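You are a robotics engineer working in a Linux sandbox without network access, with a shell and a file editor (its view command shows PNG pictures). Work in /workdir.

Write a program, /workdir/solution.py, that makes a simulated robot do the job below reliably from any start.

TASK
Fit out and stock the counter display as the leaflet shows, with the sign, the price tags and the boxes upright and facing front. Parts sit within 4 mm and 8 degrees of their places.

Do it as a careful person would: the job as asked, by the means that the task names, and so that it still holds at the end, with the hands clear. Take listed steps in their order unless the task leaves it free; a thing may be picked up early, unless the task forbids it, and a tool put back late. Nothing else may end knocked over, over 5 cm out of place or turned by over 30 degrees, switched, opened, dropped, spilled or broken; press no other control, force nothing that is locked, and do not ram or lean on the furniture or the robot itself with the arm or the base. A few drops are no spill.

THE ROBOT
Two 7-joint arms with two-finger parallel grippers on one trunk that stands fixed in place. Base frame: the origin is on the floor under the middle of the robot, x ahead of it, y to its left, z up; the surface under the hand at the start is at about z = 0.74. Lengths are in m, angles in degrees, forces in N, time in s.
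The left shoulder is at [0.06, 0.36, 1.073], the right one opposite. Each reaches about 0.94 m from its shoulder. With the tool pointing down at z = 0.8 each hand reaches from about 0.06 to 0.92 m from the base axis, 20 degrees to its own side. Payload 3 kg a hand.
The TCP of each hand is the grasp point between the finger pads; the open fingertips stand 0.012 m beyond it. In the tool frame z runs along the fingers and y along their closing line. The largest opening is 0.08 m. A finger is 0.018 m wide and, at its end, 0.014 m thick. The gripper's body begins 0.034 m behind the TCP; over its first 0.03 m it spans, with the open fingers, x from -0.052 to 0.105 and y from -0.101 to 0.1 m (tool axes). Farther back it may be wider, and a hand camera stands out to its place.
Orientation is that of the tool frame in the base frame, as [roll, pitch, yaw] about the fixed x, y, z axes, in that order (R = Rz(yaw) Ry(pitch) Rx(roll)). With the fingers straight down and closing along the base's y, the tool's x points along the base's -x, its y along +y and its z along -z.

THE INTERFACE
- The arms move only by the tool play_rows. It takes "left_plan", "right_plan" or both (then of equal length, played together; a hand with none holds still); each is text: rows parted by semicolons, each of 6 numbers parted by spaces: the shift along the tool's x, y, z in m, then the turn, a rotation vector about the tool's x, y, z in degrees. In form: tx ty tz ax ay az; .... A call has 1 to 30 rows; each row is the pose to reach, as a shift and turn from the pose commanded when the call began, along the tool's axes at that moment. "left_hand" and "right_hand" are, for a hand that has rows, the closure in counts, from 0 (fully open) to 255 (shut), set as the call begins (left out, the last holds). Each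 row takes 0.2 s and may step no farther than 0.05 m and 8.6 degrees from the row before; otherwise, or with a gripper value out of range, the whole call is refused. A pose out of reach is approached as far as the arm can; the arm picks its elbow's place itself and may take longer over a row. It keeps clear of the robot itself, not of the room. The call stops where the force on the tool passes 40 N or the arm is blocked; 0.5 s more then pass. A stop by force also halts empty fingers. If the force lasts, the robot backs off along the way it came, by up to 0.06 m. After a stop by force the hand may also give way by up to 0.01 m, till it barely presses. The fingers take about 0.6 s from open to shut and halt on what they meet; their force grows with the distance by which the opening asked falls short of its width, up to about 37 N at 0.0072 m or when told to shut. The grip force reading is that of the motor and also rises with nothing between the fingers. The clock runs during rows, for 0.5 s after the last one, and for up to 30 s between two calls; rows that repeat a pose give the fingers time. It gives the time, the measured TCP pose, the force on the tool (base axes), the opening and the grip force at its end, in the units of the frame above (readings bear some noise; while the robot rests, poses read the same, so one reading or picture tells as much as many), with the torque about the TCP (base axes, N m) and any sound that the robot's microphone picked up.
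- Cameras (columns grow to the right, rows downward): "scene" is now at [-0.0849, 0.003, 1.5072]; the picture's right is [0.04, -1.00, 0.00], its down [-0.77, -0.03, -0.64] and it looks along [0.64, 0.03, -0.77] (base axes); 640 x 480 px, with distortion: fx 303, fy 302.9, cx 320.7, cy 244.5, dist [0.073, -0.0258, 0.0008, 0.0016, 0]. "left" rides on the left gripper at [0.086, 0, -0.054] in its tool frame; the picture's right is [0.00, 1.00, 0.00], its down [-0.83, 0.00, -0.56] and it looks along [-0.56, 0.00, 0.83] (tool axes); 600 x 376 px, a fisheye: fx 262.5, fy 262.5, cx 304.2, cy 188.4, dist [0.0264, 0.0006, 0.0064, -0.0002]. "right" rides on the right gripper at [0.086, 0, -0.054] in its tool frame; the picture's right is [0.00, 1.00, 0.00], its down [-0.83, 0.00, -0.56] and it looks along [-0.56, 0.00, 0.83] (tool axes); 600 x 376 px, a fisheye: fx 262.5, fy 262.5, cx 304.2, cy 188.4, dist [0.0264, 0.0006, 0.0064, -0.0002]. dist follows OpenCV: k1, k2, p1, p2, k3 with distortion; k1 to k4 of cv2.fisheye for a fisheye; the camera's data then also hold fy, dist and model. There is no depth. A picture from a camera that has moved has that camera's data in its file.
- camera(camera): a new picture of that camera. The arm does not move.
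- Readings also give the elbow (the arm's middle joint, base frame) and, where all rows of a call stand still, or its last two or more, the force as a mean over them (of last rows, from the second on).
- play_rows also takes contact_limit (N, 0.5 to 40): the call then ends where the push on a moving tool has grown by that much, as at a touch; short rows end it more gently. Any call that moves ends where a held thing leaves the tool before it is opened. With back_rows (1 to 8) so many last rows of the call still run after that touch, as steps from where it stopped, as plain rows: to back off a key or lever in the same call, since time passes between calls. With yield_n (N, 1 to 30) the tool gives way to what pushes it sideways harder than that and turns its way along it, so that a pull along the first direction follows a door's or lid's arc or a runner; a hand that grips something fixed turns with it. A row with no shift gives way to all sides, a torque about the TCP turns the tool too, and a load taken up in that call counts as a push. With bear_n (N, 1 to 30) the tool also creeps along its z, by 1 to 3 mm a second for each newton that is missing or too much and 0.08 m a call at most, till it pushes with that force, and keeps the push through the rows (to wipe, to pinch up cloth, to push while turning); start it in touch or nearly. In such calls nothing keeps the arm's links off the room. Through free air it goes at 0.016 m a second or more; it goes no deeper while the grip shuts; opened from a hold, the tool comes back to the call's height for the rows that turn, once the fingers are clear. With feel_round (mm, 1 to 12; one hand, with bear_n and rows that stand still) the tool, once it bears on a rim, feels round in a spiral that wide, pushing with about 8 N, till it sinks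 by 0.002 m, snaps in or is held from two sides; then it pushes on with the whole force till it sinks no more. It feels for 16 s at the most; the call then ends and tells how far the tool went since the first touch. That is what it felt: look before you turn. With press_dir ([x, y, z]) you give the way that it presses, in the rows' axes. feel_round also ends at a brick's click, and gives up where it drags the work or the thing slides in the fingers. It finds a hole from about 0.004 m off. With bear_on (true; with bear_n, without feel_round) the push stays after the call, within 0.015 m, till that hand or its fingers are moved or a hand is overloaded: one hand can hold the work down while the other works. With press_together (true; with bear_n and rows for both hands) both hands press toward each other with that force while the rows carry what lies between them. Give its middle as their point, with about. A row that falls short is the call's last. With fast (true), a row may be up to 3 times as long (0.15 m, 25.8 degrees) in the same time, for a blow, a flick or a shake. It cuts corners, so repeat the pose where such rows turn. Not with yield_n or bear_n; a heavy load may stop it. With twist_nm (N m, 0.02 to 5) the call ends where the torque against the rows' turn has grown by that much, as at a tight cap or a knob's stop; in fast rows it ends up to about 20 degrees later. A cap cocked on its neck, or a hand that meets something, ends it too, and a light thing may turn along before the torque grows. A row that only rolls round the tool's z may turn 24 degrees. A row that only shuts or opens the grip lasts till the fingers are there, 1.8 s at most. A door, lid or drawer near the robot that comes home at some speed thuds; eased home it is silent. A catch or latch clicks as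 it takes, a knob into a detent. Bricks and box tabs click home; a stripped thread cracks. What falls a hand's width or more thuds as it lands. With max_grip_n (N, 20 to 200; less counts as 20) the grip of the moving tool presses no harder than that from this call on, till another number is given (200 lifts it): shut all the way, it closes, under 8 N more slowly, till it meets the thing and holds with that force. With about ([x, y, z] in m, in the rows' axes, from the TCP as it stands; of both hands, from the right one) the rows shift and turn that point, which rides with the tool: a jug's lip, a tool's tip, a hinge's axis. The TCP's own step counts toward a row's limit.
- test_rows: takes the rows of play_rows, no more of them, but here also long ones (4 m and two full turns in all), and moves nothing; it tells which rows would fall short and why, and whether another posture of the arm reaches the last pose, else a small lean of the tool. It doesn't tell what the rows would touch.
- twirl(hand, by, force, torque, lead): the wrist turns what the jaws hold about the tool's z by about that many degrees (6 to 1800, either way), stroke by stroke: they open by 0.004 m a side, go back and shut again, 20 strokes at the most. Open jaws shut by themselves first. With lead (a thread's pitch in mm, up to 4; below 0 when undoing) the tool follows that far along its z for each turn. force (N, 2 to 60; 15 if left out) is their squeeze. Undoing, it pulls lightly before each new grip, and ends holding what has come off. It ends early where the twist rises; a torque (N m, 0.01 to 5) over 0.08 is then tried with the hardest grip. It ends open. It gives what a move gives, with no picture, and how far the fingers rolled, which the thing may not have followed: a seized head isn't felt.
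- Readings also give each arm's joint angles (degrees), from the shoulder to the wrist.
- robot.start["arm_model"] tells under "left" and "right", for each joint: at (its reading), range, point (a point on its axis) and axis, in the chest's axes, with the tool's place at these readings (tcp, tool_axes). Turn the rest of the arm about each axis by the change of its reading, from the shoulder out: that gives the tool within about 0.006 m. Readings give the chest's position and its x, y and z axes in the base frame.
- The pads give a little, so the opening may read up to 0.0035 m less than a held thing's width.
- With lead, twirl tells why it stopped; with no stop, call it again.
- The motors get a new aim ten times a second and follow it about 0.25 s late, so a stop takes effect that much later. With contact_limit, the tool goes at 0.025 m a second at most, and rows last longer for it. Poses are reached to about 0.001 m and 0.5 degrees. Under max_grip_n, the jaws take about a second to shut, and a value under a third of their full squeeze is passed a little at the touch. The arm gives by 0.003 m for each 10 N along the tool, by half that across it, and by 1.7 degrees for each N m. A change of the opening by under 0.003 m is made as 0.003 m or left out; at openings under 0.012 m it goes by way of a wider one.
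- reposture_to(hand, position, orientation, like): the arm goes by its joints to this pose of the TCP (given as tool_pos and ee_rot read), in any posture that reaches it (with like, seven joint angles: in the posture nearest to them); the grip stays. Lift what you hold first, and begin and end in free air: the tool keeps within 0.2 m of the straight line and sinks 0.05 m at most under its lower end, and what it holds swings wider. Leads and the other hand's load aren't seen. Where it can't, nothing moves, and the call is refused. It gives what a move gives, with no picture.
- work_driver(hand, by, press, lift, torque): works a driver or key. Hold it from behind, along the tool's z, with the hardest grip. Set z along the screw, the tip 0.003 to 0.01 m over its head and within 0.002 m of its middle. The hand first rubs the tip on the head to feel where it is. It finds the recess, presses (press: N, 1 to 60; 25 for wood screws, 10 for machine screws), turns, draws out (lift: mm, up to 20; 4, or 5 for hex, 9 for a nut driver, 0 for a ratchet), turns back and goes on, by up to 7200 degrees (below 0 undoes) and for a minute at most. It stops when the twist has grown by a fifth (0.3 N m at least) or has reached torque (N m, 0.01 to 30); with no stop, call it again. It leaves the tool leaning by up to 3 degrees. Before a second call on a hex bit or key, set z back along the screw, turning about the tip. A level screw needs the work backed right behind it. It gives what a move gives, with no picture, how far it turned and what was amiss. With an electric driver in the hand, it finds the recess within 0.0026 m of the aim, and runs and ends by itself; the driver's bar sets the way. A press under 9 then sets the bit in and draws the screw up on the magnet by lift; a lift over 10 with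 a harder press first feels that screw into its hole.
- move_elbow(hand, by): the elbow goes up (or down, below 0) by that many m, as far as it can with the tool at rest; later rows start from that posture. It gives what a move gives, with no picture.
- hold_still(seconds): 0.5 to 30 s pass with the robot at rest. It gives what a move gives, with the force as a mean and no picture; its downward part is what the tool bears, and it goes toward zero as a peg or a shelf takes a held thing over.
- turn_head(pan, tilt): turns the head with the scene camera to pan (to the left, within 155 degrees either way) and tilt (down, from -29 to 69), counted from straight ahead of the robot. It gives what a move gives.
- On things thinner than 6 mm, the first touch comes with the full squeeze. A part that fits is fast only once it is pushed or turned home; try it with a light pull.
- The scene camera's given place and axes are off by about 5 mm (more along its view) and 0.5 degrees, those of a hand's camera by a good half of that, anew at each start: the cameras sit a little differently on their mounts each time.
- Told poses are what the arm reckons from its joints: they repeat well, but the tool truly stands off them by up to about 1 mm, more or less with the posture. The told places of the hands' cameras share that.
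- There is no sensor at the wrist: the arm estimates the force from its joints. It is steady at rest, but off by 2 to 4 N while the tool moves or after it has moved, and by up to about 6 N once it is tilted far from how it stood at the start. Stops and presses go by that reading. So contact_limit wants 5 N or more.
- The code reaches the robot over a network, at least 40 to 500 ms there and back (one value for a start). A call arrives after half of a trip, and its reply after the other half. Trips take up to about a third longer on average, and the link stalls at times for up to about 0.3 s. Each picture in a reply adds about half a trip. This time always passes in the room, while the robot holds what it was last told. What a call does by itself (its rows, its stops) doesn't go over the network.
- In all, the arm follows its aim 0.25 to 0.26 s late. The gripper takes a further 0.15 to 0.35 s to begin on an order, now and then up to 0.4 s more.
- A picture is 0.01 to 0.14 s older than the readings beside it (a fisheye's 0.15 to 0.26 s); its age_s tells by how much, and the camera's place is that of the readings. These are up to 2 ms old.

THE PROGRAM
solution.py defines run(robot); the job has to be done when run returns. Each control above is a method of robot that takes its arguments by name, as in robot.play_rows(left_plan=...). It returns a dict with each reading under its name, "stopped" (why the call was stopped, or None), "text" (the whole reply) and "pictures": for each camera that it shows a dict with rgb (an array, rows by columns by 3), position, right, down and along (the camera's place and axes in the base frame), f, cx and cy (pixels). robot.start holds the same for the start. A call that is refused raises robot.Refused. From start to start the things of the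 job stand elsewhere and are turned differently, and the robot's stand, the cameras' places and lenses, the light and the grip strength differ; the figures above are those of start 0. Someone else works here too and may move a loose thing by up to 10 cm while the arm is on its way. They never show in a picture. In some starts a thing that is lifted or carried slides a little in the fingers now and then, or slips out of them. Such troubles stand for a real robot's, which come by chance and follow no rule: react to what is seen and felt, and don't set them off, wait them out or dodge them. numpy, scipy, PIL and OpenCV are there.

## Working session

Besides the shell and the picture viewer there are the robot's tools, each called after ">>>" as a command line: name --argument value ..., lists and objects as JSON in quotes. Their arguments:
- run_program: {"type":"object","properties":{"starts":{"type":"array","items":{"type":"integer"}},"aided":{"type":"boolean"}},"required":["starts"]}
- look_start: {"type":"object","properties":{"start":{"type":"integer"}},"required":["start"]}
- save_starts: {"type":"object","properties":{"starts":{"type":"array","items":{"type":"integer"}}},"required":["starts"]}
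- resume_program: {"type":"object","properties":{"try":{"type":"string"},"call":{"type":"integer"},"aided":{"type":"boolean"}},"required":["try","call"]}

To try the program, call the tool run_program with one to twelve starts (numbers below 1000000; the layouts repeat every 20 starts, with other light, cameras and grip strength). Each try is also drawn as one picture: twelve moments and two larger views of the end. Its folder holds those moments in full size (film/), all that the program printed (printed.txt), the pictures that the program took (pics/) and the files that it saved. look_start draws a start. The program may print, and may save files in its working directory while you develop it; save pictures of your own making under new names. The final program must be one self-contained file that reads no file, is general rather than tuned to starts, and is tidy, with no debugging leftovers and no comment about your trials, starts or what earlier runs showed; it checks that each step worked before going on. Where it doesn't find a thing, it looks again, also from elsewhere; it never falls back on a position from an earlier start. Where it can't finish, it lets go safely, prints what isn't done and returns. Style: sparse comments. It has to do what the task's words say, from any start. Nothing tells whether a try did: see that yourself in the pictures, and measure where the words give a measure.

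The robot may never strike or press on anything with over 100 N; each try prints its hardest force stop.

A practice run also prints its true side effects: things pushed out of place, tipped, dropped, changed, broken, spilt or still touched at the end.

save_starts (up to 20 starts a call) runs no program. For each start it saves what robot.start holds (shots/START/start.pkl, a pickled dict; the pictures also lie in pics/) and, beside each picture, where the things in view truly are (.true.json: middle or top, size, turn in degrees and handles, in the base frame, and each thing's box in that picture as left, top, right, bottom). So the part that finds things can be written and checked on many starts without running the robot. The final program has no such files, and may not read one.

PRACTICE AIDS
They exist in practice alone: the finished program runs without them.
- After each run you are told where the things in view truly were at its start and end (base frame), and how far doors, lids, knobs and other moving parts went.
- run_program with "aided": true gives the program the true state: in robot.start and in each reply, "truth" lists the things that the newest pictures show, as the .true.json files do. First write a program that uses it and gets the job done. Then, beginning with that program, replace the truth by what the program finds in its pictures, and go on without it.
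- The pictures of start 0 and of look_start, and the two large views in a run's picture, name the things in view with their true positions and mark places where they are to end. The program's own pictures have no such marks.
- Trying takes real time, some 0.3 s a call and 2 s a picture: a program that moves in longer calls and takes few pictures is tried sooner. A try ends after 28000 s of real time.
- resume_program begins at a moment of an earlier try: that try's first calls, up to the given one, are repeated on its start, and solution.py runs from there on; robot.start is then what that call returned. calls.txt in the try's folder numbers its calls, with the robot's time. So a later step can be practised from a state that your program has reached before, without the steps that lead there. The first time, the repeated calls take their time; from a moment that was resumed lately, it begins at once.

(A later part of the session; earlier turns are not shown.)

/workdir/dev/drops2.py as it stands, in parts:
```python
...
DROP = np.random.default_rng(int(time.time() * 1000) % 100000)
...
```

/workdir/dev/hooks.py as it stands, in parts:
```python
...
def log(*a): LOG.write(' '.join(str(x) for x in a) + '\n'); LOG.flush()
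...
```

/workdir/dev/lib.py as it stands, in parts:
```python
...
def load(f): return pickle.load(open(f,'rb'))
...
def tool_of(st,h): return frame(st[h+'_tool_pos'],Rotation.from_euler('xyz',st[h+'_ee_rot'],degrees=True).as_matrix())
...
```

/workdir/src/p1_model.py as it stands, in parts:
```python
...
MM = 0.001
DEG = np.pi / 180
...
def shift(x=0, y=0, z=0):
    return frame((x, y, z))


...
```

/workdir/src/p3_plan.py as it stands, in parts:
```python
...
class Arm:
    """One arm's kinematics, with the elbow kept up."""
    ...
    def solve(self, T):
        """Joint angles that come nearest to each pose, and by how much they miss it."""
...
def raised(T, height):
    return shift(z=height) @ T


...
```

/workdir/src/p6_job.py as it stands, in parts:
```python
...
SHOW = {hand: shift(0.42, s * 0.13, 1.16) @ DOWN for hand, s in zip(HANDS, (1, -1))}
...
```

```bash
cd /workdir; for s in 1 2; do echo == $s; awk '/DROP/{p=1} /RESULT/{print; p=0} p' runs/059_start$s/log.txt | grep -v ' scan ' | cut -c1-170 | awk '!seen[substr($0,1,9) substr($0,20,60)]++' | head -90; done
```

```text
== 1
DROP 2 #159
  note p33 #159 CARRY <run_path>.Setback: dropped
   #160 hold_still right [-18.7, -37.8, -21.0, 140.0, -13.3, 76.0, -32.5]
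  note p33 #162 SETBACK dropped
  post p34 #165 sup0.54 [-3.8 -3.7 -0.0 -0.0 0.0 0.0] e0.21 true[5.3 -7.3 -44.9] y-0 t0
  again p35 #167 sup0.40 [5.9 -1.7 0.0 -0.0 0.0 0.1] e0.21 true[-4.4 -9.3 -44.9] y-1 t0
  hunt p38 #174 sup0.53 [-195.4 -28.0 -58.5 100.0 -7.8 8.4] e0.72  th100 n48
   #183 reposture_to left [-45.7, -35.0, 0.5, 140.4, 0.6, 74.7, -45.7]
   #184 hold_still right [-18.7, -37.8, -21.0, 140.0, -13.3, 76.0, -32.5]
   #188 reposture_to left [3.2, -4.9, 0.1, 135.6, -0.3, 49.1, 3.6]
   #189 hold_still right [-18.7, -37.8, -21.0, 140.0, -13.3, 76.0, -32.5]
   #209 reposture_to right [46.6, -6.5, 2.7, 138.7, 0.1, 47.8, 49.2]
   #210 hold_still right [46.5, -6.5, 2.8, 138.7, 0.1, 47.8, 49.2]
   #213 reposture_to right [-45.9, -34.7, 0.6, 140.1, 0.4, 74.4, -45.5]
   #214 hold_still right [-45.8, -34.7, 0.6, 140.1, 0.3, 74.4, -45.4]
   #219 reposture_to right [14.4, -14.0, 0.4, 143.9, 4.5, 64.9, 12.5]
   #220 hold_still right [14.3, -14.0, 0.5, 143.9, 4.5, 64.9, 12.5]
   #223 reposture_to right [-46.0, -34.7, 0.8, 140.2, 0.5, 74.3, -46.0]
   #224 hold_still right [-46.0, -34.7, 0.8, 140.2, 0.4, 74.3, -45.9]
   #231 reposture_to right [30.2, 28.4, 0.1, 90.1, 0.0, 61.6, 5.2]
   #232 hold_still right [30.1, 28.4, 0.1, 90.1, -0.1, 61.6, 5.3]
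   #236 reposture_to right [-45.8, -34.8, 0.8, 140.2, 0.1, 74.3, -45.5]
   #237 hold_still right [-45.7, -34.9, 0.7, 140.2, 0.0, 74.3, -45.4]
   #242 reposture_to right [9.9, 13.5, 0.5, 113.0, 0.0, 53.6, 10.4]
   #243 hold_still right [9.8, 13.5, 0.6, 113.0, 0.0, 53.5, 10.5]
  hunt p63 #257 sup0.94 [1.8 7.9 -37.5 -137.9 -0.3 -0.2] e0.78 true[-0.4 -19.0 -7.4] y-1 t0 th-138 n85
yellow tag: r c20.8 s16 cam+1 ln0 rl0 relPINCH ax1 [16 0 36] [0.00 0.14 -0.99] t=568
  again p66 #267 sup0.95 [0.1 -0.3 0.7 -1.4 -0.3 0.0] e0.83 true[-0.4 -18.3 -7.8] y-0 t0 th41 n81
  near p67 #275 sup0.91 [0.1 -1.1 -0.0 0.0 0.0 -0.2] e1.00 true[-0.4 -17.5 -7.1] y-0 t0 th41 n49
  note p67 #276 PINCH [0.0 -0.0 2.8 0.0 -0.0 0.2] [-3.6 0.9 0.4]
   #277 STOP stopped in row 2 (right hand): the force on the tool passed its limit at 40 N (the readings are from after the stop); the commanded pose is now the measured 
  gripped p68 #278 op0.0 F[-3.7 -0.1 2.5] true[-0.7 -16.9 -9.1] y-0 t2 d[0.0 0.0 0.0 -0.0 -0.0 -0.0]
  note p68 #278 CARRY <run_path>.Setback: the fingers missed it
   #279 hold_still right [35.2, 44.6, 13.6, 96.3, -91.9, 42.6, 32.3]
  note p68 #281 SETBACK the fingers missed it
  again p71 #294 sup0.56 [4.4 -2.2 -28.9 12.7 3.2 1.1] e0.31 true[-3.3 -6.8 -16.0] y-2 t0 th13 n51
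   #298 reposture_to left [-45.7, -35.2, 0.6, 140.7, 0.4, 74.0, -45.6]
   #299 hold_still right [-15.5, -37.9, -23.5, 139.3, -14.8, 77.0, -31.1]
   #306 reposture_to left [21.1, 14.7, -0.6, 114.9, 0.1, 50.5, -84.3]
   #307 hold_still right [-15.4, -37.9, -23.7, 139.2, -14.6, 76.8, -31.5]
  hunt p74 #308 sup0.58 [-20.5 -5.6 -50.7 -162.9 16.1 39.6] e0.38 true[22.0 -0.0 5.8] y8 t0 th-170 n63
   #317 reposture_to left [-45.9, -35.0, 0.9, 140.2, 0.3, 75.0, -45.4]
   #318 hold_still right [-15.4, -37.9, -23.7, 139.2, -14.6, 76.8, -31.5]
   #322 reposture_to left [-4.3, -4.9, 7.6, 135.5, 0.7, 49.5, 2.7]
   #323 hold_still right [-15.4, -37.9, -23.7, 139.2, -14.6, 76.8, -31.5]
   #343 reposture_to right [44.1, -6.2, 4.9, 138.5, 0.6, 47.9, 48.7]
   #344 hold_still right [44.0, -6.2, 5.0, 138.5, 0.6, 47.9, 48.6]
   #347 reposture_to right [-46.1, -34.7, 1.0, 140.1, 0.2, 74.3, -45.1]
   #348 hold_still right [-46.0, -34.7, 0.9, 140.2, 0.2, 74.3, -45.1]
   #353 reposture_to right [14.7, -14.4, 0.4, 144.3, 4.5, 64.5, 12.6]
   #354 hold_still right [14.6, -14.4, 0.5, 144.3, 4.5, 64.5, 12.6]
   #357 reposture_to right [-46.1, -34.2, 0.9, 139.9, 0.5, 74.5, -45.8]
   #358 hold_still right [-46.1, -34.2, 0.9, 139.9, 0.5, 74.5, -45.7]
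   #365 reposture_to right [30.0, 27.7, 0.3, 91.0, 0.1, 60.8, 4.9]
   #366 hold_still right [30.0, 27.7, 0.4, 91.0, 0.0, 60.9, 5.0]
   #370 reposture_to right [-46.2, -34.6, 0.9, 140.0, 0.7, 74.6, -46.0]
   #371 hold_still right [-46.1, -34.6, 0.8, 140.0, 0.6, 74.6, -46.0]
   #376 reposture_to right [9.8, 13.5, 0.6, 112.9, -0.4, 53.4, 10.7]
   #377 hold_still right [9.8, 13.5, 0.6, 112.9, -0.5, 53.4, 10.7]
  hunt p99 #395 sup0.91 [1.1 -9.0 -43.4 -179.6 0.0 0.4] e0.89 true[0.2 -0.1 -1.5] y-0 t0 th-180 n142
yellow tag: r c37.7 s-0 cam-1 ln0 rl71 relPINCH ax0 [-0 -10 24] [-0.01 0.95 -0.32] t=938
  again p102 #405 sup0.97 [-0.1 0.2 -0.8 0.4 -0.6 -0.1] e0.96 true[0.3 -0.3 -0.7] y-0 t0 th1 n184
  near p103 #413 sup1.00 [-1.0 -1.2 -0.2 -0.0 0.0 -0.1] e1.00 true[1.3 1.0 -0.5] y-0 t0 th1 n142
  note p103 #414 PINCH [-1.7 -0.3 -0.2 0.5 -0.4 -0.2] [-7.2 0.8 1.5]
  gripped p104 #416 op70.9 F[-10.6 -7.2 1.6] true[-0.1 0.0 -0.8] y1 t0 d[-0.0 -0.0 -0.0 0.0 -0.0 0.0]
  shown p106 #423 sup1.00 [0.1 -1.3 2.5 -3.4 0.3 0.4] e1.00 true[0.3 0.8 0.3] y-1 t35 th5 n67
  note p106 #424 RELAY left c19.2 [1 -0 -7] [-0.12 0.00 0.99] False
  shown p108 #431 sup0.99 [-0.4 -0.1 -0.4 2.0 0.2 -0.6] e1.00 true[0.7 -0.3 -0.3] y0 t134 th-136 n143
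  note p108 #436 TAKER [-0.6 -0.4 -0.0 -0.1 0.2 0.2] 0.0026 [-1.2 2.0 1.9] [0.6 -3.2 1.3]
  shown p109 #442 sup1.00 [1.0 0.0 1.9 0.0 -0.5 0.0] e1.00 true[-0.1 0.3 1.0] y-0 t174 th180 n56
  note p110 #444 RELAY right c15.8 [25 0 21] [0.29 0.00 -0.96] False
  shown p112 #450 sup1.00 [0.4 -0.3 -0.8 0.4 0.4 0.1] e1.00 true[-0.2 0.2 0.7] y1 t106 th-138 n78
  note p112 #455 TAKER [-0.5 -0.1 -0.4 -0.1 0.1 0.1] 0.0026 [-1.8 -2.7 2.0] [0.1 2.2 1.3]
  shown p113 #462 sup1.00 [0.7 0.0 0.3 0.0 0.0 0.0] e1.00 true[0.3 1.2 -0.3] y-0 t16 th0 n34
  note p114 #464 RELAY right c3.3 [24 -0 21] [0.29 -0.00 -0.96] True
  watch p115 #467 op2.6 F[0.0 -0.5 1.7] true[1.3 0.0 -1.0] y0 t0 d[-0.4 -8.1 -10.8 42.8 -41.6 82.9]
  sight p115 #467 sup0.79/446 [-1.2 0.4 -0.7 -0.4]
  down p115 #472 short0.4 F[0.4 -0.3 1.8]  q[29 60 27 57 -34 83 -30]
  watch p116 #473 op2.6 F[0.4 -0.3 1.8] true[0.7 -0.2 -0.8] y1 t0 d[-0.4 -8.1 -10.7 42.9 -41.5 82.9]
  sight p116 #473 sup0.64/406 [-0.3 0.3 -0.1 -0.2]
  down p116 #477 short3.3 F[-0.5 1.5 7.4]  q[29 61 26 58 -34 81 -30]
   #481 reposture_to right [46.1, 37.3, 1.2, 81.1, -0.9, 61.8, -37.8]
   #482 hold_still right [46.1, 37.3, 1.2, 81.1, -1.0, 61.8, -37.7]
  post p117 #484 sup0.90 [-1.7 0.5 -0.0 0.0 -0.1 -0.4] e0.82 true[2.2 0.5 0.1] y-0 t0
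  note p117 #484 off [-1.5 0.3 -0.0 0.0 -0.1 -0.4] true[0.7 0.8 0.1] y-0 t0
RESULT yellow tag True #484
DROP 1 #502
  note p120 #502 CARRY <run_path>.Setback: dropped
   #503 hold_still right [35.1, 17.1, -6.7, 114.6, 2.5, 48.3, -58.4]
  note p120 #505 SETBACK dropped
== 2
DROP 1 #57
  note p15 #57 CARRY <run_path>.Setback: dropped
   #58 hold_still right [-46.2, -34.2, 1.1, 139.6, 0.4, 75.0, -45.1]
  note p15 #60 SETBACK dropped
  post p16 #63 sup0.99 [2.1 -0.1 -0.0 0.0 -0.0 0.1] e0.98 true[-2.0 -0.3 0.7] y0 t0
  post p17 #65 sup1.00 [-0.3 0.3 -0.0 -0.0 0.0 0.0] e1.00 true[-1.6 -0.5 0.7] y0 t0
  note p17 #65 off [1.8 0.1 -0.1 -0.0 -0.0 0.1] true[0.1 -0.4 0.6] y0 t0
RESULT upper divider True #65
DROP 1 #84
  note p20 #84 CARRY <run_path>.Setback: dropped
   #85 hold_still right [48.1, 19.1, 0.4, 101.5, -0.7, 59.4, 14.3]
   #90 reposture_to right [-46.0, -34.9, 0.9, 140.3, 0.6, 74.7, -45.1]
   #91 hold_still right [-46.0, -34.9, 0.8, 140.3, 0.6, 74.7, -45.0]
   #93 reposture_to left [23.5, -3.2, 6.0, 138.5, 0.5, 44.4, 22.3]
   #94 hold_still right [-45.9, -35.0, 0.8, 140.3, 0.6, 74.7, -45.0]
   #97 reposture_to left [-45.8, -35.0, 0.8, 140.3, 0.2, 74.7, -45.5]
   #98 hold_still right [-45.9, -35.0, 0.8, 140.3, 0.6, 74.7, -45.0]
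   #101 reposture_to right [46.5, 21.1, 1.6, 104.7, -0.7, 54.1, -44.5]
   #102 hold_still right [46.5, 21.1, 1.7, 104.7, -0.7, 54.1, -44.4]
   #107 reposture_to right [-46.1, -34.4, 1.2, 139.8, 0.5, 74.4, -45.5]
   #108 hold_still right [-46.1, -34.4, 1.2, 139.8, 0.5, 74.4, -45.5]
   #110 reposture_to left [14.6, -2.2, 13.6, 137.0, 0.9, 44.9, -79.2]
   #111 hold_still right [-46.1, -34.5, 1.1, 139.9, 0.5, 74.3, -45.5]
  hunt p23 #112 sup0.99 [34.9 -54.3 -238.3 50.0 25.1 50.4] e0.97 true[-0.0 -0.4 -1.3] y0 t54 th54 n201
  note p23 #112 SETBACK dropped
  pre p24 #114 sup1.00 [-0.1 0.2 -0.1 0.0 -0.1 -0.2] e1.00 true[-0.5 -0.5 0.1] y0 t0
   #116 reposture_to left [52.1, 4.9, 4.2, 141.4, 0.2, 33.7, 31.2]
   #117 hold_still right [-46.0, -34.5, 1.1, 139.9, 0.5, 74.3, -45.5]
  pre p25 #118 sup0.97 [1.7 -0.5 0.1 -0.0 0.0 -0.3] e0.95 true[0.2 -0.6 -0.1] y0 t0
  pre p26 #120 sup0.90 [-0.9 0.2 -0.0 0.0 -0.0 -0.5] e0.83 true[1.0 -1.0 0.0] y0 t0
   #122 reposture_to left [-45.8, -34.9, 0.7, 140.4, 0.3, 74.2, -45.2]
   #123 hold_still right [-46.0, -34.5, 1.1, 139.9, 0.4, 74.3, -45.5]
   #126 reposture_to right [59.1, 7.5, -0.1, 139.4, -28.1, 27.8, 83.6]
   #127 hold_still right [59.1, 7.5, 0.0, 139.4, -28.1, 27.9, 83.6]
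  pre p27 #128 sup0.99 [0.6 -0.4 -0.2 0.0 -0.1 -0.6] e0.98 true[0.5 0.1 0.2] y0 t0
   #131 reposture_to right [-46.1, -34.8, 1.2, 140.0, 0.4, 74.7, -45.3]
   #132 hold_still right [-46.0, -34.9, 1.1, 140.0, 0.3, 74.7, -45.3]
   #134 reposture_to left [26.1, 5.0, 1.7, 133.1, 4.9, 56.2, 11.4]
   #135 hold_still right [-46.0, -34.9, 1.1, 140.0, 0.3, 74.7, -45.3]
   #138 reposture_to left [-45.9, -35.0, 0.9, 140.3, 0.4, 74.4, -45.4]
   #139 hold_still right [-46.0, -34.9, 1.1, 140.0, 0.3, 74.7, -45.3]
   #142 reposture_to right [50.0, 12.7, 1.9, 113.7, -0.5, 53.6, -34.6]
   #143 hold_still right [50.0, 12.6, 1.9, 113.7, -0.6, 53.7, -34.5]
   #147 reposture_to right [-45.8, -35.0, 0.8, 140.2, 0.5, 74.8, -45.3]
   #148 hold_still right [-45.8, -35.0, 0.7, 140.3, 0.4, 74.8, -45.2]
   #150 reposture_to left [25.5, -17.7, 0.5, 150.3, -0.1, 47.4, -62.2]
   #151 hold_still right [-45.8, -35.0, 0.8, 140.3, 0.4, 74.8, -45.2]
  again p30 #152 sup0.92 [0.2 -0.3 -0.5 0.2 0.2 -0.8] e1.00 true[-0.2 -0.6 -0.9] y0 t54 th55 n276
  note p30 #152 SETBACK no hand can lift it
  pre p31 #154 sup1.00 [0.0 0.3 -0.1 0.0 -0.1 -0.0] e1.00 true[-0.5 -0.8 0.2] y0 t0
   #156 reposture_to left [56.8, 5.3, -0.2, 141.2, 0.2, 33.7, 31.6]
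   #157 hold_still right [-45.7, -35.0, 0.7, 140.3, 0.4, 74.8, -45.2]
  pre p32 #158 sup0.95 [-0.1 -0.0 0.0 -0.0 -0.0 0.0] e0.92 true[0.3 -0.6 -0.1] y0 t0
  pre p33 #160 sup0.90 [0.1 0.3 -0.0 -0.0 -0.0 0.1] e0.83 true[0.8 -1.3 0.1] y0 t0
   #162 reposture_to left [-45.9, -34.7, 0.8, 140.3, 0.5, 74.3, -45.4]
   #163 hold_still right [-45.7, -35.0, 0.7, 140.2, 0.4, 74.8, -45.2]
   #166 reposture_to right [56.5, 7.2, 2.4, 139.6, -28.2, 28.0, 83.1]
   #167 hold_still right [56.5, 7.1, 2.4, 139.6, -28.2, 28.0, 83.1]
  pre p34 #168 sup1.00 [-0.1 0.1 -0.1 -0.0 -0.0 -0.0] e1.00 true[0.6 -0.1 0.2] y0 t0
   #171 reposture_to right [-45.7, -34.8, 0.7, 140.1, 0.5, 74.6, -45.5]
   #172 hold_still right [-45.6, -34.8, 0.6, 140.1, 0.4, 74.6, -45.5]
   #174 reposture_to left [23.7, 5.0, 3.3, 133.5, 6.0, 55.8, 15.2]
   #175 hold_still right [-45.6, -34.8, 0.6, 140.1, 0.4, 74.6, -45.5]
   #178 reposture_to left [-45.7, -35.4, 0.5, 140.8, 0.3, 74.4, -45.2]
   #179 hold_still right [-45.6, -34.8, 0.6, 140.1, 0.4, 74.6, -45.5]
   #182 reposture_to right [51.2, 12.1, 1.8, 114.3, -0.7, 53.6, -13.4]
   #183 hold_still right [51.1, 12.1, 1.8, 114.3, -0.7, 53.6, -13.3]
   #187 reposture_to right [-46.0, -34.9, 0.9, 140.2, 0.5, 74.5, -45.0]
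   #188 hold_still right [-45.9, -34.9, 0.9, 140.2, 0.4, 74.5, -45.0]
   #190 reposture_to left [26.0, -18.9, 0.5, 150.9, 0.2, 47.9, -56.6]
   #191 hold_still right [-45.9, -34.9, 0.9, 140.2, 0.4, 74.5, -45.0]
  again p37 #192 sup0.96 [0.1 -0.5 -1.2 -0.4 -0.4 -0.3] e0.99 true[-0.3 -1.4 0.2] y1 t54 th54 n180
  pre p38 #194 sup0.99 [-0.2 -0.0 -0.1 0.0 -0.0 -0.1] e1.00 true[-0.3 -0.8 0.3] y0 t0
   #196 reposture_to left [55.6, 5.1, 1.0, 141.1, -0.2, 33.9, 31.5]
   #197 hold_still right [-45.9, -34.9, 0.9, 140.2, 0.4, 74.5, -44.9]
  pre p39 #198 sup0.89 [0.0 0.0 0.0 -0.0 -0.0 -0.0] e0.81 true[0.3 -0.6 -0.2] y0 t0
  pre p40 #200 sup0.94 [-0.0 -0.2 -0.0 -0.0 -0.0 -0.1] e0.90 true[0.9 -1.0 0.1] y0 t0
   #202 reposture_to left [-45.9, -34.7, 1.0, 140.2, 0.4, 74.5, -45.2]
   #203 hold_still right [-45.9, -34.9, 0.9, 140.2, 0.4, 74.5, -44.9]
   #206 reposture_to right [57.5, 7.5, 1.7, 139.2, -28.3, 28.6, 83.6]
   #207 hold_still right [57.4, 7.5, 1.7, 139.2, -28.2, 28.6, 83.5]
  pre p41 #208 sup1.00 [0.1 0.3 -0.1 0.0 -0.1 0.1] e1.00 true[0.5 -0.4 0.3] y0 t0
   #211 reposture_to right [-45.8, -34.7, 0.8, 140.1, 0.3, 74.4, -45.2]
   #212 hold_still right [-45.8, -34.8, 0.8, 140.1, 0.2, 74.4, -45.1]
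   #214 reposture_to left [24.3, 5.3, 2.7, 132.9, 5.6, 56.4, 15.9]
   #215 hold_still right [-45.7, -34.8, 0.8, 140.1, 0.2, 74.4, -45.1]
   #218 reposture_to left [-46.0, -34.8, 0.6, 140.7, 0.7, 74.1, -45.6]
   #219 hold_still right [-45.7, -34.8, 0.8, 140.1, 0.2, 74.4, -45.1]
   #222 reposture_to right [51.2, 12.1, 2.0, 114.4, -0.6, 54.1, -14.0]
   #223 hold_still right [51.2, 12.1, 2.0, 114.4, -0.7, 54.1, -14.0]
```

```bash
cd /workdir; cat > dev/rl.sh <<'EOF'
#!/bin/sh
# rl.sh RUNDIR [max lines per drop]
awk -v M=${2:-14} '/^DROP/{p=1;n=0} /^RESULT/{print; p=0} p && !/reposture|hold_still| scan |  pre p|CARRY.*dropped|SETBACK dropped|  down p|  sight p|  watch p|^$/ {if (n++<M) print}' $1/log.txt | cut -c1-150
EOF
chmod +x dev/rl.sh; dev/rl.sh runs/059_start1 7 | tail -9;  dev/rl.sh runs/059_start2 22 | tail -n +27 | grep -v "again.*th5"; echo; dev/rl.sh runs/059_start3 16; echo;  dev/rl.sh runs/059_start10 16
```

```text
RESULT yellow tag True #484
DROP 1 #502
  post p121 #508 sup0.52 [-3.2 -0.4 -0.0 -0.0 -0.0 -0.2] e0.15 true[-50.1 -87.6 -62.9] y-0 t71
  again p122 #510 sup0.40 [2.2 -4.5 0.1 -0.0 -0.0 -0.3] e0.22 true[-55.4 -83.6 -63.0] y-0 t71
  hunt p125 #521 sup0.89 [-53.7 -87.8 -62.7 -70.7 -0.4 -0.2] e0.80 true[0.1 -0.0 -0.2] y-0 t71 th-71 n174
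  note p125 #521 SETBACK no hand can lift it
  again p128 #533 sup0.87 [-0.3 -0.0 -0.2 -0.0 0.1 0.2] e0.71 true[0.4 0.1 -0.1] y-0 t71 th-71 n210
  note p128 #533 SETBACK no hand can lift it
RESULT green tag False #638
STUCK gave up on the lower divider
RESULT lower divider False #499
DROP 1 #712
  hunt p136 #730 sup0.99 [-41.8 -83.0 -164.9 56.4 -1.3 1.0] e0.99 true[0.4 -0.8 -1.4] y-0 t56 th57 n130
green tag: r c22.9 s0 cam-1 ln-0 rl-77 relPINCH ax0 [0 6 20] [0.18 -0.96 -0.22] t=1719
  near p147 #790 sup0.91 [0.1 -0.9 -0.2 0.0 0.0 -0.6] e0.80 true[0.5 0.1 -0.9] y1 t56 th57 n138
  note p147 #791 PINCH [-0.4 -0.2 2.4 -0.1 0.0 -0.2] [1.1 0.1 -0.5]
  gripped p148 #793 op70.6 F[0.8 0.5 -0.8] true[1.4 -0.1 -1.8] y0 t57 d[-0.0 0.0 0.0 0.0 0.0 -0.0]
   #795 STOP stopped in row 3 (right hand): the held thing left the tool; the commanded pose is now the measured one
  note p148 #795 CARRY <run_path>.Setback: stopped in row 3 (right hand): the held thing left the tool; the commanded pose is now the measured one
  hunt p151 #815 sup0.99 [-11.9 -76.5 -48.5 3.1 6.9 -7.1] e0.98 true[-0.1 -0.4 -1.8] y0 t57 th57 n211
  note p151 #815 SETBACK stopped in row 3 (right hand): the held thing left the tool; the commanded pose is now the measured one
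green tag: r c32.4 s0 cam+1 ln-0 rl-90 relPINCH ax0 [0 11 18] [0.01 -1.00 0.01] t=1940
  note p161 #871 SETBACK no hand can lift it
  note p168 #909 SETBACK no hand can lift it
RESULT green tag True #1095
DROP 1 #1128
  post p208 #1135 sup0.64 [1.7 3.5 0.1 -0.0 -0.0 -0.1] e0.10 true[77.9 -12.9 -8.8] y9 t73
  again p209 #1137 sup0.71 [4.6 4.0 -0.1 -0.0 0.0 0.1] e0.27 true[74.9 -13.5 -8.7] y8 t73
  hunt p212 #1144 sup0.94 [79.1 -9.2 -8.1 -71.6 -18.0 -2.9] e0.99 true[0.5 -0.3 -0.7] y1 t73 th-73 n227
  again p216 #1161 sup0.98 [0.1 -0.2 1.5 4.2 0.1 -0.8] e0.98 true[0.8 0.9 -2.5] y0 t59 th61 n184
white tag: r c13.5 s-0 cam+1 ln0 rl93 relPINCH ax0 [-0 -8 -19] [-0.19 0.98 0.05] t=2746
  again p219 #1168 sup0.94 [0.3 -0.3 -0.2 0.8 -0.0 -0.7] e0.95 true[0.3 -0.0 -1.0] y1 t73 th-72 n245
  near p220 #1175 sup0.95 [-0.7 1.5 -0.1 -0.0 0.0 0.9] e0.97 true[0.6 -0.4 0.5] y0 t73 th-72 n134
  note p220 #1176 PINCH [-0.4 -0.1 2.6 -0.1 -0.3 -0.1] [0.0 -1.2 -1.3]
  gripped p221 #1178 op70.9 F[-0.4 -1.0 -1.9] true[-0.2 0.0 0.1] y-0 t72 d[-0.0 0.0 0.0 0.0 -0.0 0.0]
  shown p223 #1184 sup0.84 [-0.1 -2.8 1.7 7.7 2.6 -7.7] e0.86 true[-0.8 -2.0 -2.1] y-1 t53 th-18 n76
  note p223 #1185 RELAY left c10.1 [-6 0 17] [0.06 0.00 -1.00] False
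  shown p225 #1190 sup0.42 [-0.4 -0.0 -0.1 1.8 0.3 4.2] e0.25 true[2.1 -2.0 -1.5] y-3 t52 th-43 n82
  note p225 #1194 TAKER [0.3 -1.5 -0.0 0.2 -0.0 -0.1] 0.0026 [-0.4 -1.7 3.0] [-0.4 1.6 -2.7]
  shown p226 #1202 sup0.83 [1.3 0.0 -2.9 -0.0 -1.3 -0.0] e0.79 true[0.1 -0.2 0.2] y-0 t2 th-0 n48
  note p227 #1204 RELAY right c13.7 [-6 0 21] [-0.04 0.00 -1.00] False
  shown p229 #1210 sup0.90 [-0.8 0.3 0.4 0.0 -0.2 -0.1] e0.60 true[-0.5 1.0 -0.3] y0 t82 th118 n190
  note p229 #1215 TAKER [1.1 -0.0 0.3 0.1 -0.1 0.3] 0.0026 [-2.0 0.1 -1.5] [-0.4 0.9 0.9]
  note p229 #1221 CARRY <run_path>.Setback: the right arm fell short
   #1232 ['heard: thud, thud']
  note p229 #1233 SETBACK the right arm fell short
white tag: l c6.8 s-27 cam+1 ln24 rl0 relPINCH ax1 [-27 0 11] [0.40 -0.04 -0.92] t=2966
RESULT white tag False #1250
RESULT red tag False #1280

DROP 1 #51
  hunt p18 #69 sup0.99 [-78.5 -56.2 -239.1 -55.0 -92.4 94.6] e0.98 true[-1.3 0.1 -2.3] y0 t90 th-91 n260
  again p23 #95 sup0.95 [-0.0 -0.4 -0.4 1.5 -0.1 -0.0] e0.97 true[-1.3 -0.3 -1.9] y0 t90 th91 n320
upper divider: r c11.3 s-41 cam-1 ln5 rl-90 relPINCH ax2 [-41 6 -0] [0.08 -0.99 0.14] t=229
  again p26 #110 sup0.94 [-0.3 0.6 -0.1 -0.1 0.1 -0.2] e0.91 true[-1.0 -0.4 -2.5] y0 t90 th91 n321
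  near p27 #115 sup0.93 [0.8 -1.3 -0.1 -0.0 0.0 0.0] e1.00 true[-1.7 -0.5 -1.2] y0 t90 th91 n184
  note p27 #116 PINCH [-0.7 0.1 2.3 -0.0 0.1 0.1] [0.9 0.4 0.6]
  gripped p28 #118 op66.4 F[0.5 1.1 1.9] true[0.1 -1.1 -1.3] y1 t90 d[0.0 0.0 -0.0 0.0 0.0 0.0]
  shown p30 #123 sup0.96 [0.7 4.2 -0.3 7.6 1.4 1.9] e0.93 true[0.7 2.8 -0.9] y2 t40 th174 n82
  note p30 #124 RELAY left c9.2 [43 0 18] [0.10 0.00 -1.00] False
  shown p32 #129 sup0.96 [-1.8 -3.5 1.2 0.4 -0.4 -1.5] e1.00 true[0.3 0.0 -0.5] y-0 t117 th63 n193
  note p32 #134 TAKER [-0.4 -0.2 -0.1 -0.0 0.4 -0.2] 0.0034 [-2.6 0.0 4.0] [2.3 -1.1 -0.6]
  shown p33 #141 sup1.00 [1.6 -0.0 0.4 -0.0 0.6 0.0] e1.00 true[-0.7 0.4 0.3] y-0 t174 th0 n77
  note p34 #143 RELAY left c2.0 [-41 -0 18] [-0.11 -0.00 -0.99] True
  post p37 #157 sup1.00 [1.2 0.1 -0.0 0.0 0.0 0.2] e1.00 true[-1.6 -0.4 0.8] y-0 t180
  note p37 #157 off [1.1 0.1 -0.0 0.0 0.0 0.1] true[-0.5 -0.3 0.7] y-0 t180
RESULT upper divider True #157
DROP 2 #180
  post p42 #193 sup1.00 [1.0 -0.3 -0.1 -0.0 0.1 0.1] e1.00 true[-0.6 -0.4 0.4] y-0 t0
  post p43 #195 sup1.00 [-0.1 0.2 -0.1 0.0 0.0 -0.0] e1.00 true[-0.5 -0.6 0.5] y-0 t0
  note p43 #195 off [0.9 -0.1 -0.2 -0.0 0.1 0.1] true[0.4 -0.8 0.3] y-0 t0
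RESULT lower divider True #195
DROP 1 #248
  hunt p55 #271 sup0.58 [123.1 -148.1 -66.8 -68.0 23.1 -5.7] e1.00  th-71 n11
  hunt p80 #378 sup0.46 [-107.4 72.7 -36.2 92.0 -138.7 -53.9] e0.36  th146 n19
STUCK the yellow tag was not found
RESULT yellow tag False #444
DROP 1 #465
  hunt p105 #487 sup0.98 [-31.8 -57.2 -191.2 -62.8 -0.5 1.3] e0.97 true[0.6 0.1 -1.1] y-0 t65 th-63 n205
  again p110 #521 sup0.98 [-0.2 -0.4 -0.2 -0.4 -0.0 -0.1] e0.96 true[0.8 0.4 -1.4] y-0 t65 th-63 n247
green tag: r c31.5 s-0 cam-1 ln0 rl93 relPINCH ax0 [-0 -10 13] [0.00 1.00 0.05] t=1216
  again p113 #539 sup0.98 [0.1 0.3 -0.1 0.3 0.0 -0.1] e0.96 true[0.7 0.4 -1.1] y-0 t65 th-63 n243
  near p114 #547 sup0.94 [0.0 -0.6 -0.3 -0.0 -0.0 -0.0] e0.88 true[0.7 1.0 -1.5] y-0 t65 th-63 n132
  note p114 #548 PINCH [-0.0 0.0 3.0 -0.0 -0.0 0.1] [0.9 -1.5 2.5]
  gripped p115 #550 op70.7 F[0.6 -1.4 2.1] true[0.9 -0.6 -1.1] y-0 t65 d[0.0 0.0 0.0 -0.0 -0.0 -0.0]
  shown p117 #556 sup1.00 [0.0 -4.4 -1.4 0.4 0.0 -0.3] e1.00 true[-0.3 -1.8 0.3] y-1 t130 th-170 n66
  note p117 #559 RELAY left c21.8 [-5 -0 -20] [-0.03 0.00 1.00] False
  shown p119 #564 sup0.64 [0.8 0.3 0.8 2.7 1.0 0.5] e0.33 true[-2.2 -1.5 -0.7] y1 t134 th-130 n94
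  note p119 #569 TAKER [-0.1 0.7 -0.7 -0.6 0.2 -0.2] 0.0025 [-0.1 2.1 3.1] [0.7 -0.4 1.6]
  shown p120 #577 sup0.98 [-1.7 -0.0 0.1 0.0 -1.0 0.0] e0.96 true[-0.1 1.0 0.1] y0 t179 th180 n54
  note p121 #579 RELAY right c12.6 [12 0 21] [-0.33 0.00 -0.94] False
  shown p123 #584 sup0.88 [-0.5 0.7 -0.7 -0.8 0.1 -0.1] e1.00 true[0.5 -0.8 -0.6] y-1 t99 th121 n70
  note p123 #589 TAKER [0.1 -0.1 -0.2 -0.2 -0.1 -0.2] 0.0024 [1.2 -1.6 -0.7] [-1.3 1.1 6.1]
RESULT green tag True #615
DROP 1 #638
  hunt p134 #662 sup0.73 [-54.8 191.9 -66.3 -57.3 3.4 11.6] e0.06  th-57 n99
  hunt p159 #749 sup0.79 [-48.3 193.2 -67.4 -53.4 4.6 12.7] e0.04  th-53 n95
STUCK the white tag was not found
RESULT white tag False #814
DROP 1 #833
  hunt p184 #849 sup0.95 [-42.7 9.0 -110.4 -101.0 6.4 -6.6] e0.93 true[0.5 0.1 -1.8] y0 t100 th-101 n227
  again p187 #863 sup0.96 [-0.3 -0.1 -0.1 0.6 0.1 -0.0] e0.97 true[0.8 0.2 -1.9] y1 t100 th-100 n238
red tag: l c11.3 s-0 cam+1 ln0 rl97 relPINCH ax0 [-0 -8 -19] [0.08 0.99 0.13] t=2030
  again p190 #873 sup0.95 [0.1 -0.1 0.1 -0.1 -0.0 -0.2] e0.94 true[0.8 0.2 -2.0] y0 t100 th-101 n238
  near p191 #879 sup0.77 [-0.0 0.2 0.3 -0.0 -0.0 0.6] e0.82 true[0.8 -0.1 -1.8] y1 t100 th-101 n92
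  note p191 #880 PINCH [-0.2 0.4 1.8 0.0 -0.1 0.2] [0.2 1.5 4.1]
  gripped p192 #882 op70.8 F[1.7 0.7 3.8] true[1.2 0.5 -2.1] y0 t100 d[0.0 0.0 0.0 -0.0 -0.0 -0.0]
  shown p194 #888 sup1.00 [-1.0 -1.6 1.5 1.4 -1.7 3.1] e1.00 true[2.0 -2.6 -0.1] y-2 t144 th-177 n64
  note p194 #889 RELAY right c7.8 [8 0 11] [-0.02 0.00 -1.00] False
  shown p196 #895 sup0.57 [-0.7 3.8 0.3 2.2 -0.1 1.1] e0.40 true[1.6 -2.4 -0.1] y0 t45 th-36 n85
  note p196 #900 TAKER [-0.2 -1.0 0.2 -0.1 0.3 -0.5] 0.0025 [-0.9 -1.5 0.3] [0.7 1.4 6.4]
  shown p197 #906 sup1.00 [0.4 0.0 -1.7 0.0 1.0 0.0] e1.00 true[0.1 0.1 0.2] y0 t0 th0 n57
  note p198 #908 RELAY left c13.4 [21 0 20] [0.34 0.00 -0.94] False
  shown p200 #913 sup0.85 [-1.5 -1.5 0.5 0.1 0.7 -0.0] e1.00 true[0.8 -0.2 -0.5] y-1 t80 th126 n99
  note p200 #918 TAKER [-0.9 0.0 0.4 0.3 0.1 0.0] 0.0024 [-3.4 2.2 5.9] [2.3 -2.5 -0.2]
RESULT red tag True #946

DROP 1 #90
  post p23 #98 sup1.00 [-0.1 0.3 -0.1 0.0 0.0 -0.0] e1.00 true[0.0 0.7 0.4] y-0 t0
  post p24 #100 sup1.00 [0.1 -0.0 -0.1 -0.0 0.0 0.0] e1.00 true[-0.1 0.7 0.5] y-0 t0
  note p24 #100 off [0.0 0.2 -0.1 0.0 0.0 -0.0] true[-0.1 1.0 0.4] y-0 t0
RESULT lower divider True #100
DROP 1 #202
  hunt p43 #227 sup0.84 [-21.4 -37.9 -165.3 -3.6 0.5 -1.4] e0.86 true[-0.9 0.0 -0.9] y-0 t4 th-4 n123
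  again p47 #247 sup0.92 [0.2 1.1 -1.6 0.7 -0.5 -0.3] e0.94 true[-1.1 -0.9 0.8] y0 t4 th-3 n145
green tag: l c2.9 s26 cam-1 ln-5 rl0 relPINCH ax1 [26 0 24] [-0.08 0.00 -1.00] t=535
  again p50 #265 sup0.89 [0.2 1.8 1.1 3.9 -0.6 0.0] e0.85 true[-1.3 -2.8 -0.2] y0 t4 th1 n132
  near p51 #271 sup0.94 [-0.0 -0.9 -0.0 -0.0 0.0 0.4] e1.00 true[-1.3 -1.9 -0.2] y-0 t4 th1 n72
  note p51 #272 PINCH [0.3 0.4 2.8 0.2 0.3 -0.3] [1.7 1.0 -0.6]
  gripped p52 #274 op2.4 F[-6.8 2.1 1.7] true[-0.1 -1.0 -0.1] y0 t1 d[0.0 -0.0 0.0 0.0 0.0 0.0]
  shown p53 #278 sup0.94 [1.0 -0.0 2.6 0.0 0.4 0.0] e0.94 true[-1.4 0.8 -0.1] y-0 t20 th-20 n59
  shown p55 #284 sup0.98 [1.9 -0.0 0.2 -0.0 -0.3 -0.0] e1.00 true[-0.5 0.4 0.2] y-0 t19 th161 n58
  note p56 #286 RELAY right c22.6 [7 -0 -7] [0.29 0.00 0.96] False
  shown p58 #292 sup0.96 [-0.3 -1.5 0.1 -0.3 -0.4 0.2] e0.60 true[1.1 -0.7 1.0] y1 t85 th69 n122
  note p58 #297 TAKER [0.0 -0.1 -0.4 0.0 -0.0 0.1] 0.0024 [0.2 -1.1 0.6] [0.8 -3.7 -0.5]
  shown p59 #306 sup1.00 [1.2 -0.0 -0.5 0.0 0.7 0.0] e1.00 true[0.1 -0.8 -0.1] y-0 t163 th-180 n22
  note p60 #308 RELAY left c14.4 [-24 0 19] [-0.18 0.00 -0.98] False
  shown p62 #315 sup1.00 [-0.4 1.4 -0.1 -0.2 0.1 0.1] e1.00 true[0.2 -1.4 1.1] y-2 t84 th71 n104
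RESULT green tag True #389
DROP 1 #413
  post p77 #419 sup0.65 [1.4 3.7 0.0 -0.0 -0.0 -0.0] e0.13 true[23.5 -15.2 -8.7] y1 t0
  again p78 #421 sup0.51 [4.1 4.4 -0.0 0.0 -0.0 0.0] e0.16 true[20.8 -16.0 -8.6] y1 t0
  hunt p81 #439 sup0.77 [-53.9 103.5 -17.8 128.7 -9.1 7.8] e0.38  th129 n92
  hunt p107 #539 sup0.85 [-55.0 104.4 -20.3 126.4 7.9 -6.6] e0.52  th127 n83
STUCK the white tag was not found
RESULT white tag False #602
DROP 0 #619
  hunt p132 #637 sup0.68 [0.1 0.9 -41.8 179.7 0.5 1.0] e0.64 true[-1.0 -1.1 1.9] y0 t0 th180 n84
red tag: r c2.4 s7 cam+1 ln-0 rl0 rel[0 -0] t=1476
  near p136 #656 sup0.98 [0.2 0.1 -0.0 -0.0 -0.0 -0.4] e1.00 true[-0.4 -1.7 0.2] y0 t0
  gripped p137 #662 op2.4 F[0.5 1.4 0.6] true[-0.2 -1.0 0.2] y-0 t0 d[0.0 -0.0 0.0 -0.0 -0.0 -0.0]
  post p140 #678 sup0.93 [-2.4 0.0 -0.1 -0.0 -0.0 -0.1] e0.87 true[0.9 -0.2 -0.6] y-0 t0
  note p140 #678 off [-2.0 -0.2 -0.1 0.0 -0.0 -0.0] true[-1.0 -0.3 -0.6] y-0 t0
RESULT red tag True #678
```

```bash
cd /workdir; python3 - <<'EOF'
import pickle,numpy as np
np.set_printoptions(precision=3,suppress=True,linewidth=200)
E,R=pickle.load(open('runs/059_start2/ev.pkl','rb'))
for c,n,kw,r in R:
    if 1203<=c<=1240: print(c,n,'L' if 'left_plan' in kw or kw.get('hand')=='left' else 'R',r['right_tool_pos'],r['right_ee_rot'],[round(x) for x in r['right_joint angles']],r['left_tool_pos'],(r['stopped'] or '')[:50])
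    if c in (1221,): print(r['text'][:900])
st=pickle.load(open('shots/0/start.pkl','rb')); print(st['arm_model']['right']['range'])
EOF
```

```text
1204 play_rows R [0.3205, -0.6206, 1.1511] [-179.9, 0.1, -179.8] [-45, -35, 0, 140, 0, 75, -45] [0.4207, 0.1295, 1.1592] 
1205 play_rows L [0.3207, -0.6204, 1.1511] [-179.9, 0.1, -179.8] [-45, -35, 0, 140, 0, 75, -45] [0.4502, 0.1094, 1.1197] 
1206 play_rows R [0.3206, -0.6205, 1.1511] [-179.9, 0.1, 179.9] [-45, -35, 0, 140, 0, 75, -45] [0.4502, 0.1093, 1.1198] 
1207 play_rows R [0.484, -0.2275, 1.1029] [126.5, -38.6, 155.0] [-23, -17, 17, 141, 68, 82, 9] [0.4501, 0.1095, 1.1198] 
1208 play_rows R [0.4494, 0.0118, 1.0976] [-69.6, -74.5, -18.4] [-5, -3, 29, 143, 112, 81, 52] [0.4501, 0.1093, 1.1198] 
1211 play_rows R [0.4486, 0.0315, 1.0977] [-70.1, -74.0, -18.3] [-3, -2, 30, 142, 115, 78, 51] [0.4501, 0.1093, 1.1198] 
1212 play_rows R [0.4475, 0.0319, 1.098] [-69.7, -74.3, -18.4] [-3, -2, 30, 142, 114, 78, 51] [0.4502, 0.1093, 1.1198] 
1213 play_rows R [0.4486, 0.0318, 1.098] [-69.7, -74.3, -18.4] [-3, -2, 30, 141, 114, 78, 51] [0.4502, 0.1094, 1.1198] 
1214 play_rows R [0.4476, 0.0716, 1.103] [-69.7, -74.3, -18.4] [0, 1, 33, 138, 118, 74, 50] [0.4502, 0.1094, 1.1198] 
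1215 play_rows R [0.4476, 0.0716, 1.103] [-70.2, -73.9, -17.9] [0, 1, 33, 138, 118, 74, 51] [0.4502, 0.1093, 1.1198] 
1216 play_rows L [0.4476, 0.0716, 1.103] [-70.3, -73.8, -17.8] [0, 1, 33, 138, 118, 74, 51] [0.4502, 0.1093, 1.1198] 
1217 play_rows L [0.4476, 0.0716, 1.103] [-70.3, -73.8, -17.8] [0, 1, 33, 138, 118, 74, 51] [0.4504, 0.1983, 1.1352] 
1218 play_rows L [0.4469, 0.0716, 1.1027] [-70.3, -73.8, -17.8] [0, 1, 33, 138, 118, 74, 51] [0.4216, 0.411, 1.1068] 
1219 play_rows L [0.4471, 0.0716, 1.1027] [-70.3, -73.8, -17.8] [0, 1, 33, 138, 118, 74, 51] [0.3198, 0.6192, 1.1492] 
1220 play_rows R [0.1407, 0.0514, 1.3062] [-106.8, -29.0, 1.9] [100, -43, -4, 138, 124, -16, 116] [0.3197, 0.6192, 1.1492] 
1221 play_rows R [0.2189, 0.068, 1.2642] [-126.1, 16.2, -22.3] [105, -28, -26, 118, 164, -33, 115] [0.32, 0.6193, 1.1492] 
t: 2922.9
left_tool_pos: [0.32, 0.6193, 1.1492]
left_ee_rot: [-179.8, -0.1, -179.8]
left_ft_force: [0.0, -0.8, -0.5]
left_torque: [0.04, 0.08, -0.05]
left_opening: 0.0188
left_grasp_force: 0.0
left_joint angles: [-15.6, -38.4, -23.5, 139.8, -14.7, 76.8, -30.8]
left_elbow: [-0.0811, 0.355, 1.368]
right_tool_pos: [0.2189, 0.068, 1.2642]
right_ee_rot: [-126.1, 16.2, -22.3]
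right_ft_force: [-4.2, 0.8, -1.9]
right_torque: [0.07, -0.12, -0.38]
right_opening: 0.0026
right_grasp_force: 24.9
right_joint angles: [105.4, -28.0, -26.5, 117.5, 163.6, -32.6, 115.0]
right_elbow: [0.118, -0.4299, 1.387]
right hand out of reach, approached as far as the arm can: row 9 (row 9: joint 5, 6 at its end (1 is at the shoulder); short by 0.01 m and 6.0 degrees)
right joints allow a turn about the tool's z of: [0.0, -330.0]
chest position: [0.0001, 0.0001, 1.073]
chest axes: [[1.0, 0.0, 0.0], [0.0, 1.0, -0.0001],
1222 hold_still R [0.2189, 0.0678, 1.2642] [-126.1, 16.1, -22.3] [105, -28, -26, 118, 164, -32, 115] [0.32, 0.6191, 1.1492] 
1223 play_rows R [0.2235, 0.0764, 1.2571] [-128.0, 18.8, -25.5] [106, -26, -28, 116, 165, -33, 118] [0.3199, 0.619, 1.1493] 
1224 play_rows R [0.2233, 0.0769, 1.2043] [-128.0, 18.8, -25.4] [104, -26, -27, 124, 164, -25, 118] [0.3199, 0.6192, 1.1492] 
1225 play_rows R [0.2234, 0.0765, 1.1525] [-128.0, 18.8, -25.4] [102, -25, -27, 132, 164, -17, 118] [0.3199, 0.6191, 1.1492] 
1226 play_rows R [0.2243, 0.0758, 1.102] [-128.1, 18.8, -25.5] [101, -23, -28, 137, 164, -9, 118] [0.3199, 0.6191, 1.1492] 
1227 play_rows R [0.223, 0.0764, 1.052] [-128.0, 18.8, -25.4] [100, -19, -29, 142, 164, -1, 119] [0.3199, 0.619, 1.1493] 
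1228 play_rows R [0.2238, 0.0762, 1.0022] [-128.0, 18.8, -25.9] [100, -14, -31, 146, 164, 8, 119] [0.3199, 0.6192, 1.1492] 
1229 play_rows R [0.2238, 0.0767, 0.9528] [-128.1, 18.8, -25.4] [109, -8, -41, 148, 163, 16, 120] [0.3199, 0.6192, 1.1492] 
1230 play_rows R [0.2232, 0.0753, 0.9052] [-127.6, 18.1, -25.1] [164, -4, -96, 150, 164, 25, 118] [0.32, 0.6192, 1.1492] 
1231 play_rows R [0.2234, 0.0753, 0.9052] [-127.6, 18.1, -25.1] [164, -4, -96, 150, 164, 25, 118] [0.3199, 0.6192, 1.1492] 
1232 play_rows R [0.2235, 0.0741, 0.9053] [-127.6, 18.1, -25.1] [162, -3, -94, 150, 164, 25, 119] [0.3199, 0.6192, 1.1492] 
1233 play_rows R [0.2165, 0.0673, 0.9133] [-127.8, 18.6, -24.7] [126, -4, -58, 152, 164, 24, 119] [0.32, 0.6191, 1.1492] 
1234 play_rows R [0.5013, -0.1633, 1.122] [-145.7, 43.8, -68.7] [106, -47, -74, 119, 164, -33, 113] [0.3201, 0.619, 1.1492] 
1235 play_rows R [0.5011, -0.1644, 1.122] [-145.6, 43.8, -68.6] [106, -47, -74, 119, 163, -33, 113] [0.3199, 0.6192, 1.1492] 
1236 play_rows R [0.5014, -0.1654, 1.1218] [-145.6, 43.8, -69.1] [105, -47, -74, 119, 164, -32, 113] [0.3198, 0.6193, 1.1492] 
1237 play_rows R [0.5019, -0.1673, 1.1221] [-146.3, 44.0, -69.6] [106, -47, -74, 119, 164, -33, 113] [0.32, 0.6192, 1.1492] 
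1238 play_rows R [0.5028, -0.1677, 1.122] [-146.3, 44.0, -70.1] [105, -47, -74, 119, 164, -33, 114] [0.32, 0.6192, 1.1492] 
1239 play_rows R [0.5026, -0.169, 1.122] [-146.3, 44.0, -70.1] [105, -47, -74, 119, 164, -33, 113] [0.3199, 0.6192, 1.1492] 
1240 play_rows R [0.5026, -0.1706, 1.1221] [-146.3, 44.0, -70.0] [105, -47, -74, 119, 164, -33, 113] [0.3199, 0.6191, 1.1492] 
[[-164.0, 164.0], [-99.0, 99.0], [-164.0, 164.0], [6.0, 174.0], [-164.0, 164.0], [-33.0, 179.0], [-209.0, 119.0]]
```

```bash
cd /workdir; cat > tmp/g2.py <<'EOF'
exec(open('/workdir/dev/lib.py').read())
E,R=load('runs/059_start2/ev.pkl'); st=load(glob.glob('/workdir/shots/2/start.pkl')[0]); arm=Arm(st,'right')
r=[x for x in R if x[0]==1219][0][3]; T=tool_of(r,'right'); print(T)
for h in (0,0.02,0.05,0.1):
    q,m=arm.solve(raised(T,h)[None]); print(h,q/DEG,m/MM)
r=[x for x in R if x[0]==1208][0][3]; T2=tool_of(r,'right')
for d in (0,0.02,0.04,0.06):
    q,m=arm.solve((T2@shift(z=d))[None]); print(d,q/DEG,m/MM)
print(arm.solve(SHOW['right'][None])[0]/DEG, arm.low/DEG, arm.high/DEG)
EOF
python3 tmp/g2.py
```

```text
[[ 0.27  0.96 -0.02  0.45]
 [-0.09  0.04  1.    0.07]
 [ 0.96 -0.26  0.09  1.1 ]
 [ 0.    0.    0.    1.  ]]
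0 [[ 101.81  -57.96    0.    168.     41.91  -27.   -203.  ]] [418.78]
0.02 [[ 101.82  -58.31    0.    168.     41.82  -27.   -203.  ]] [409.64]
0.05 [[  88.22  -73.58    0.    168.     37.04   -5.56 -203.  ]] [395.51]
0.1 [[  87.33  -75.78    0.    168.     37.02   -3.59 -203.  ]] [377.23]
0 [[ 24.78  -2.55   0.   142.99 111.8   79.58  51.  ]] [0.]
0.02 [[ 27.49  -1.48   0.   141.32 113.91  77.75  50.88]] [0.]
0.04 [[ 30.08  -0.29   0.   139.47 115.9   75.95  50.77]] [0.]
0.06 [[ 32.54   1.01   0.   137.46 117.78  74.18  50.66]] [0.]
[[ 32.57 -23.93   0.   130.19   0.    73.75  32.58]] [-158.  -93.    0.   36. -158.  -27. -203.] [158.  93.   0. 168. 158. 173. 113.]
```

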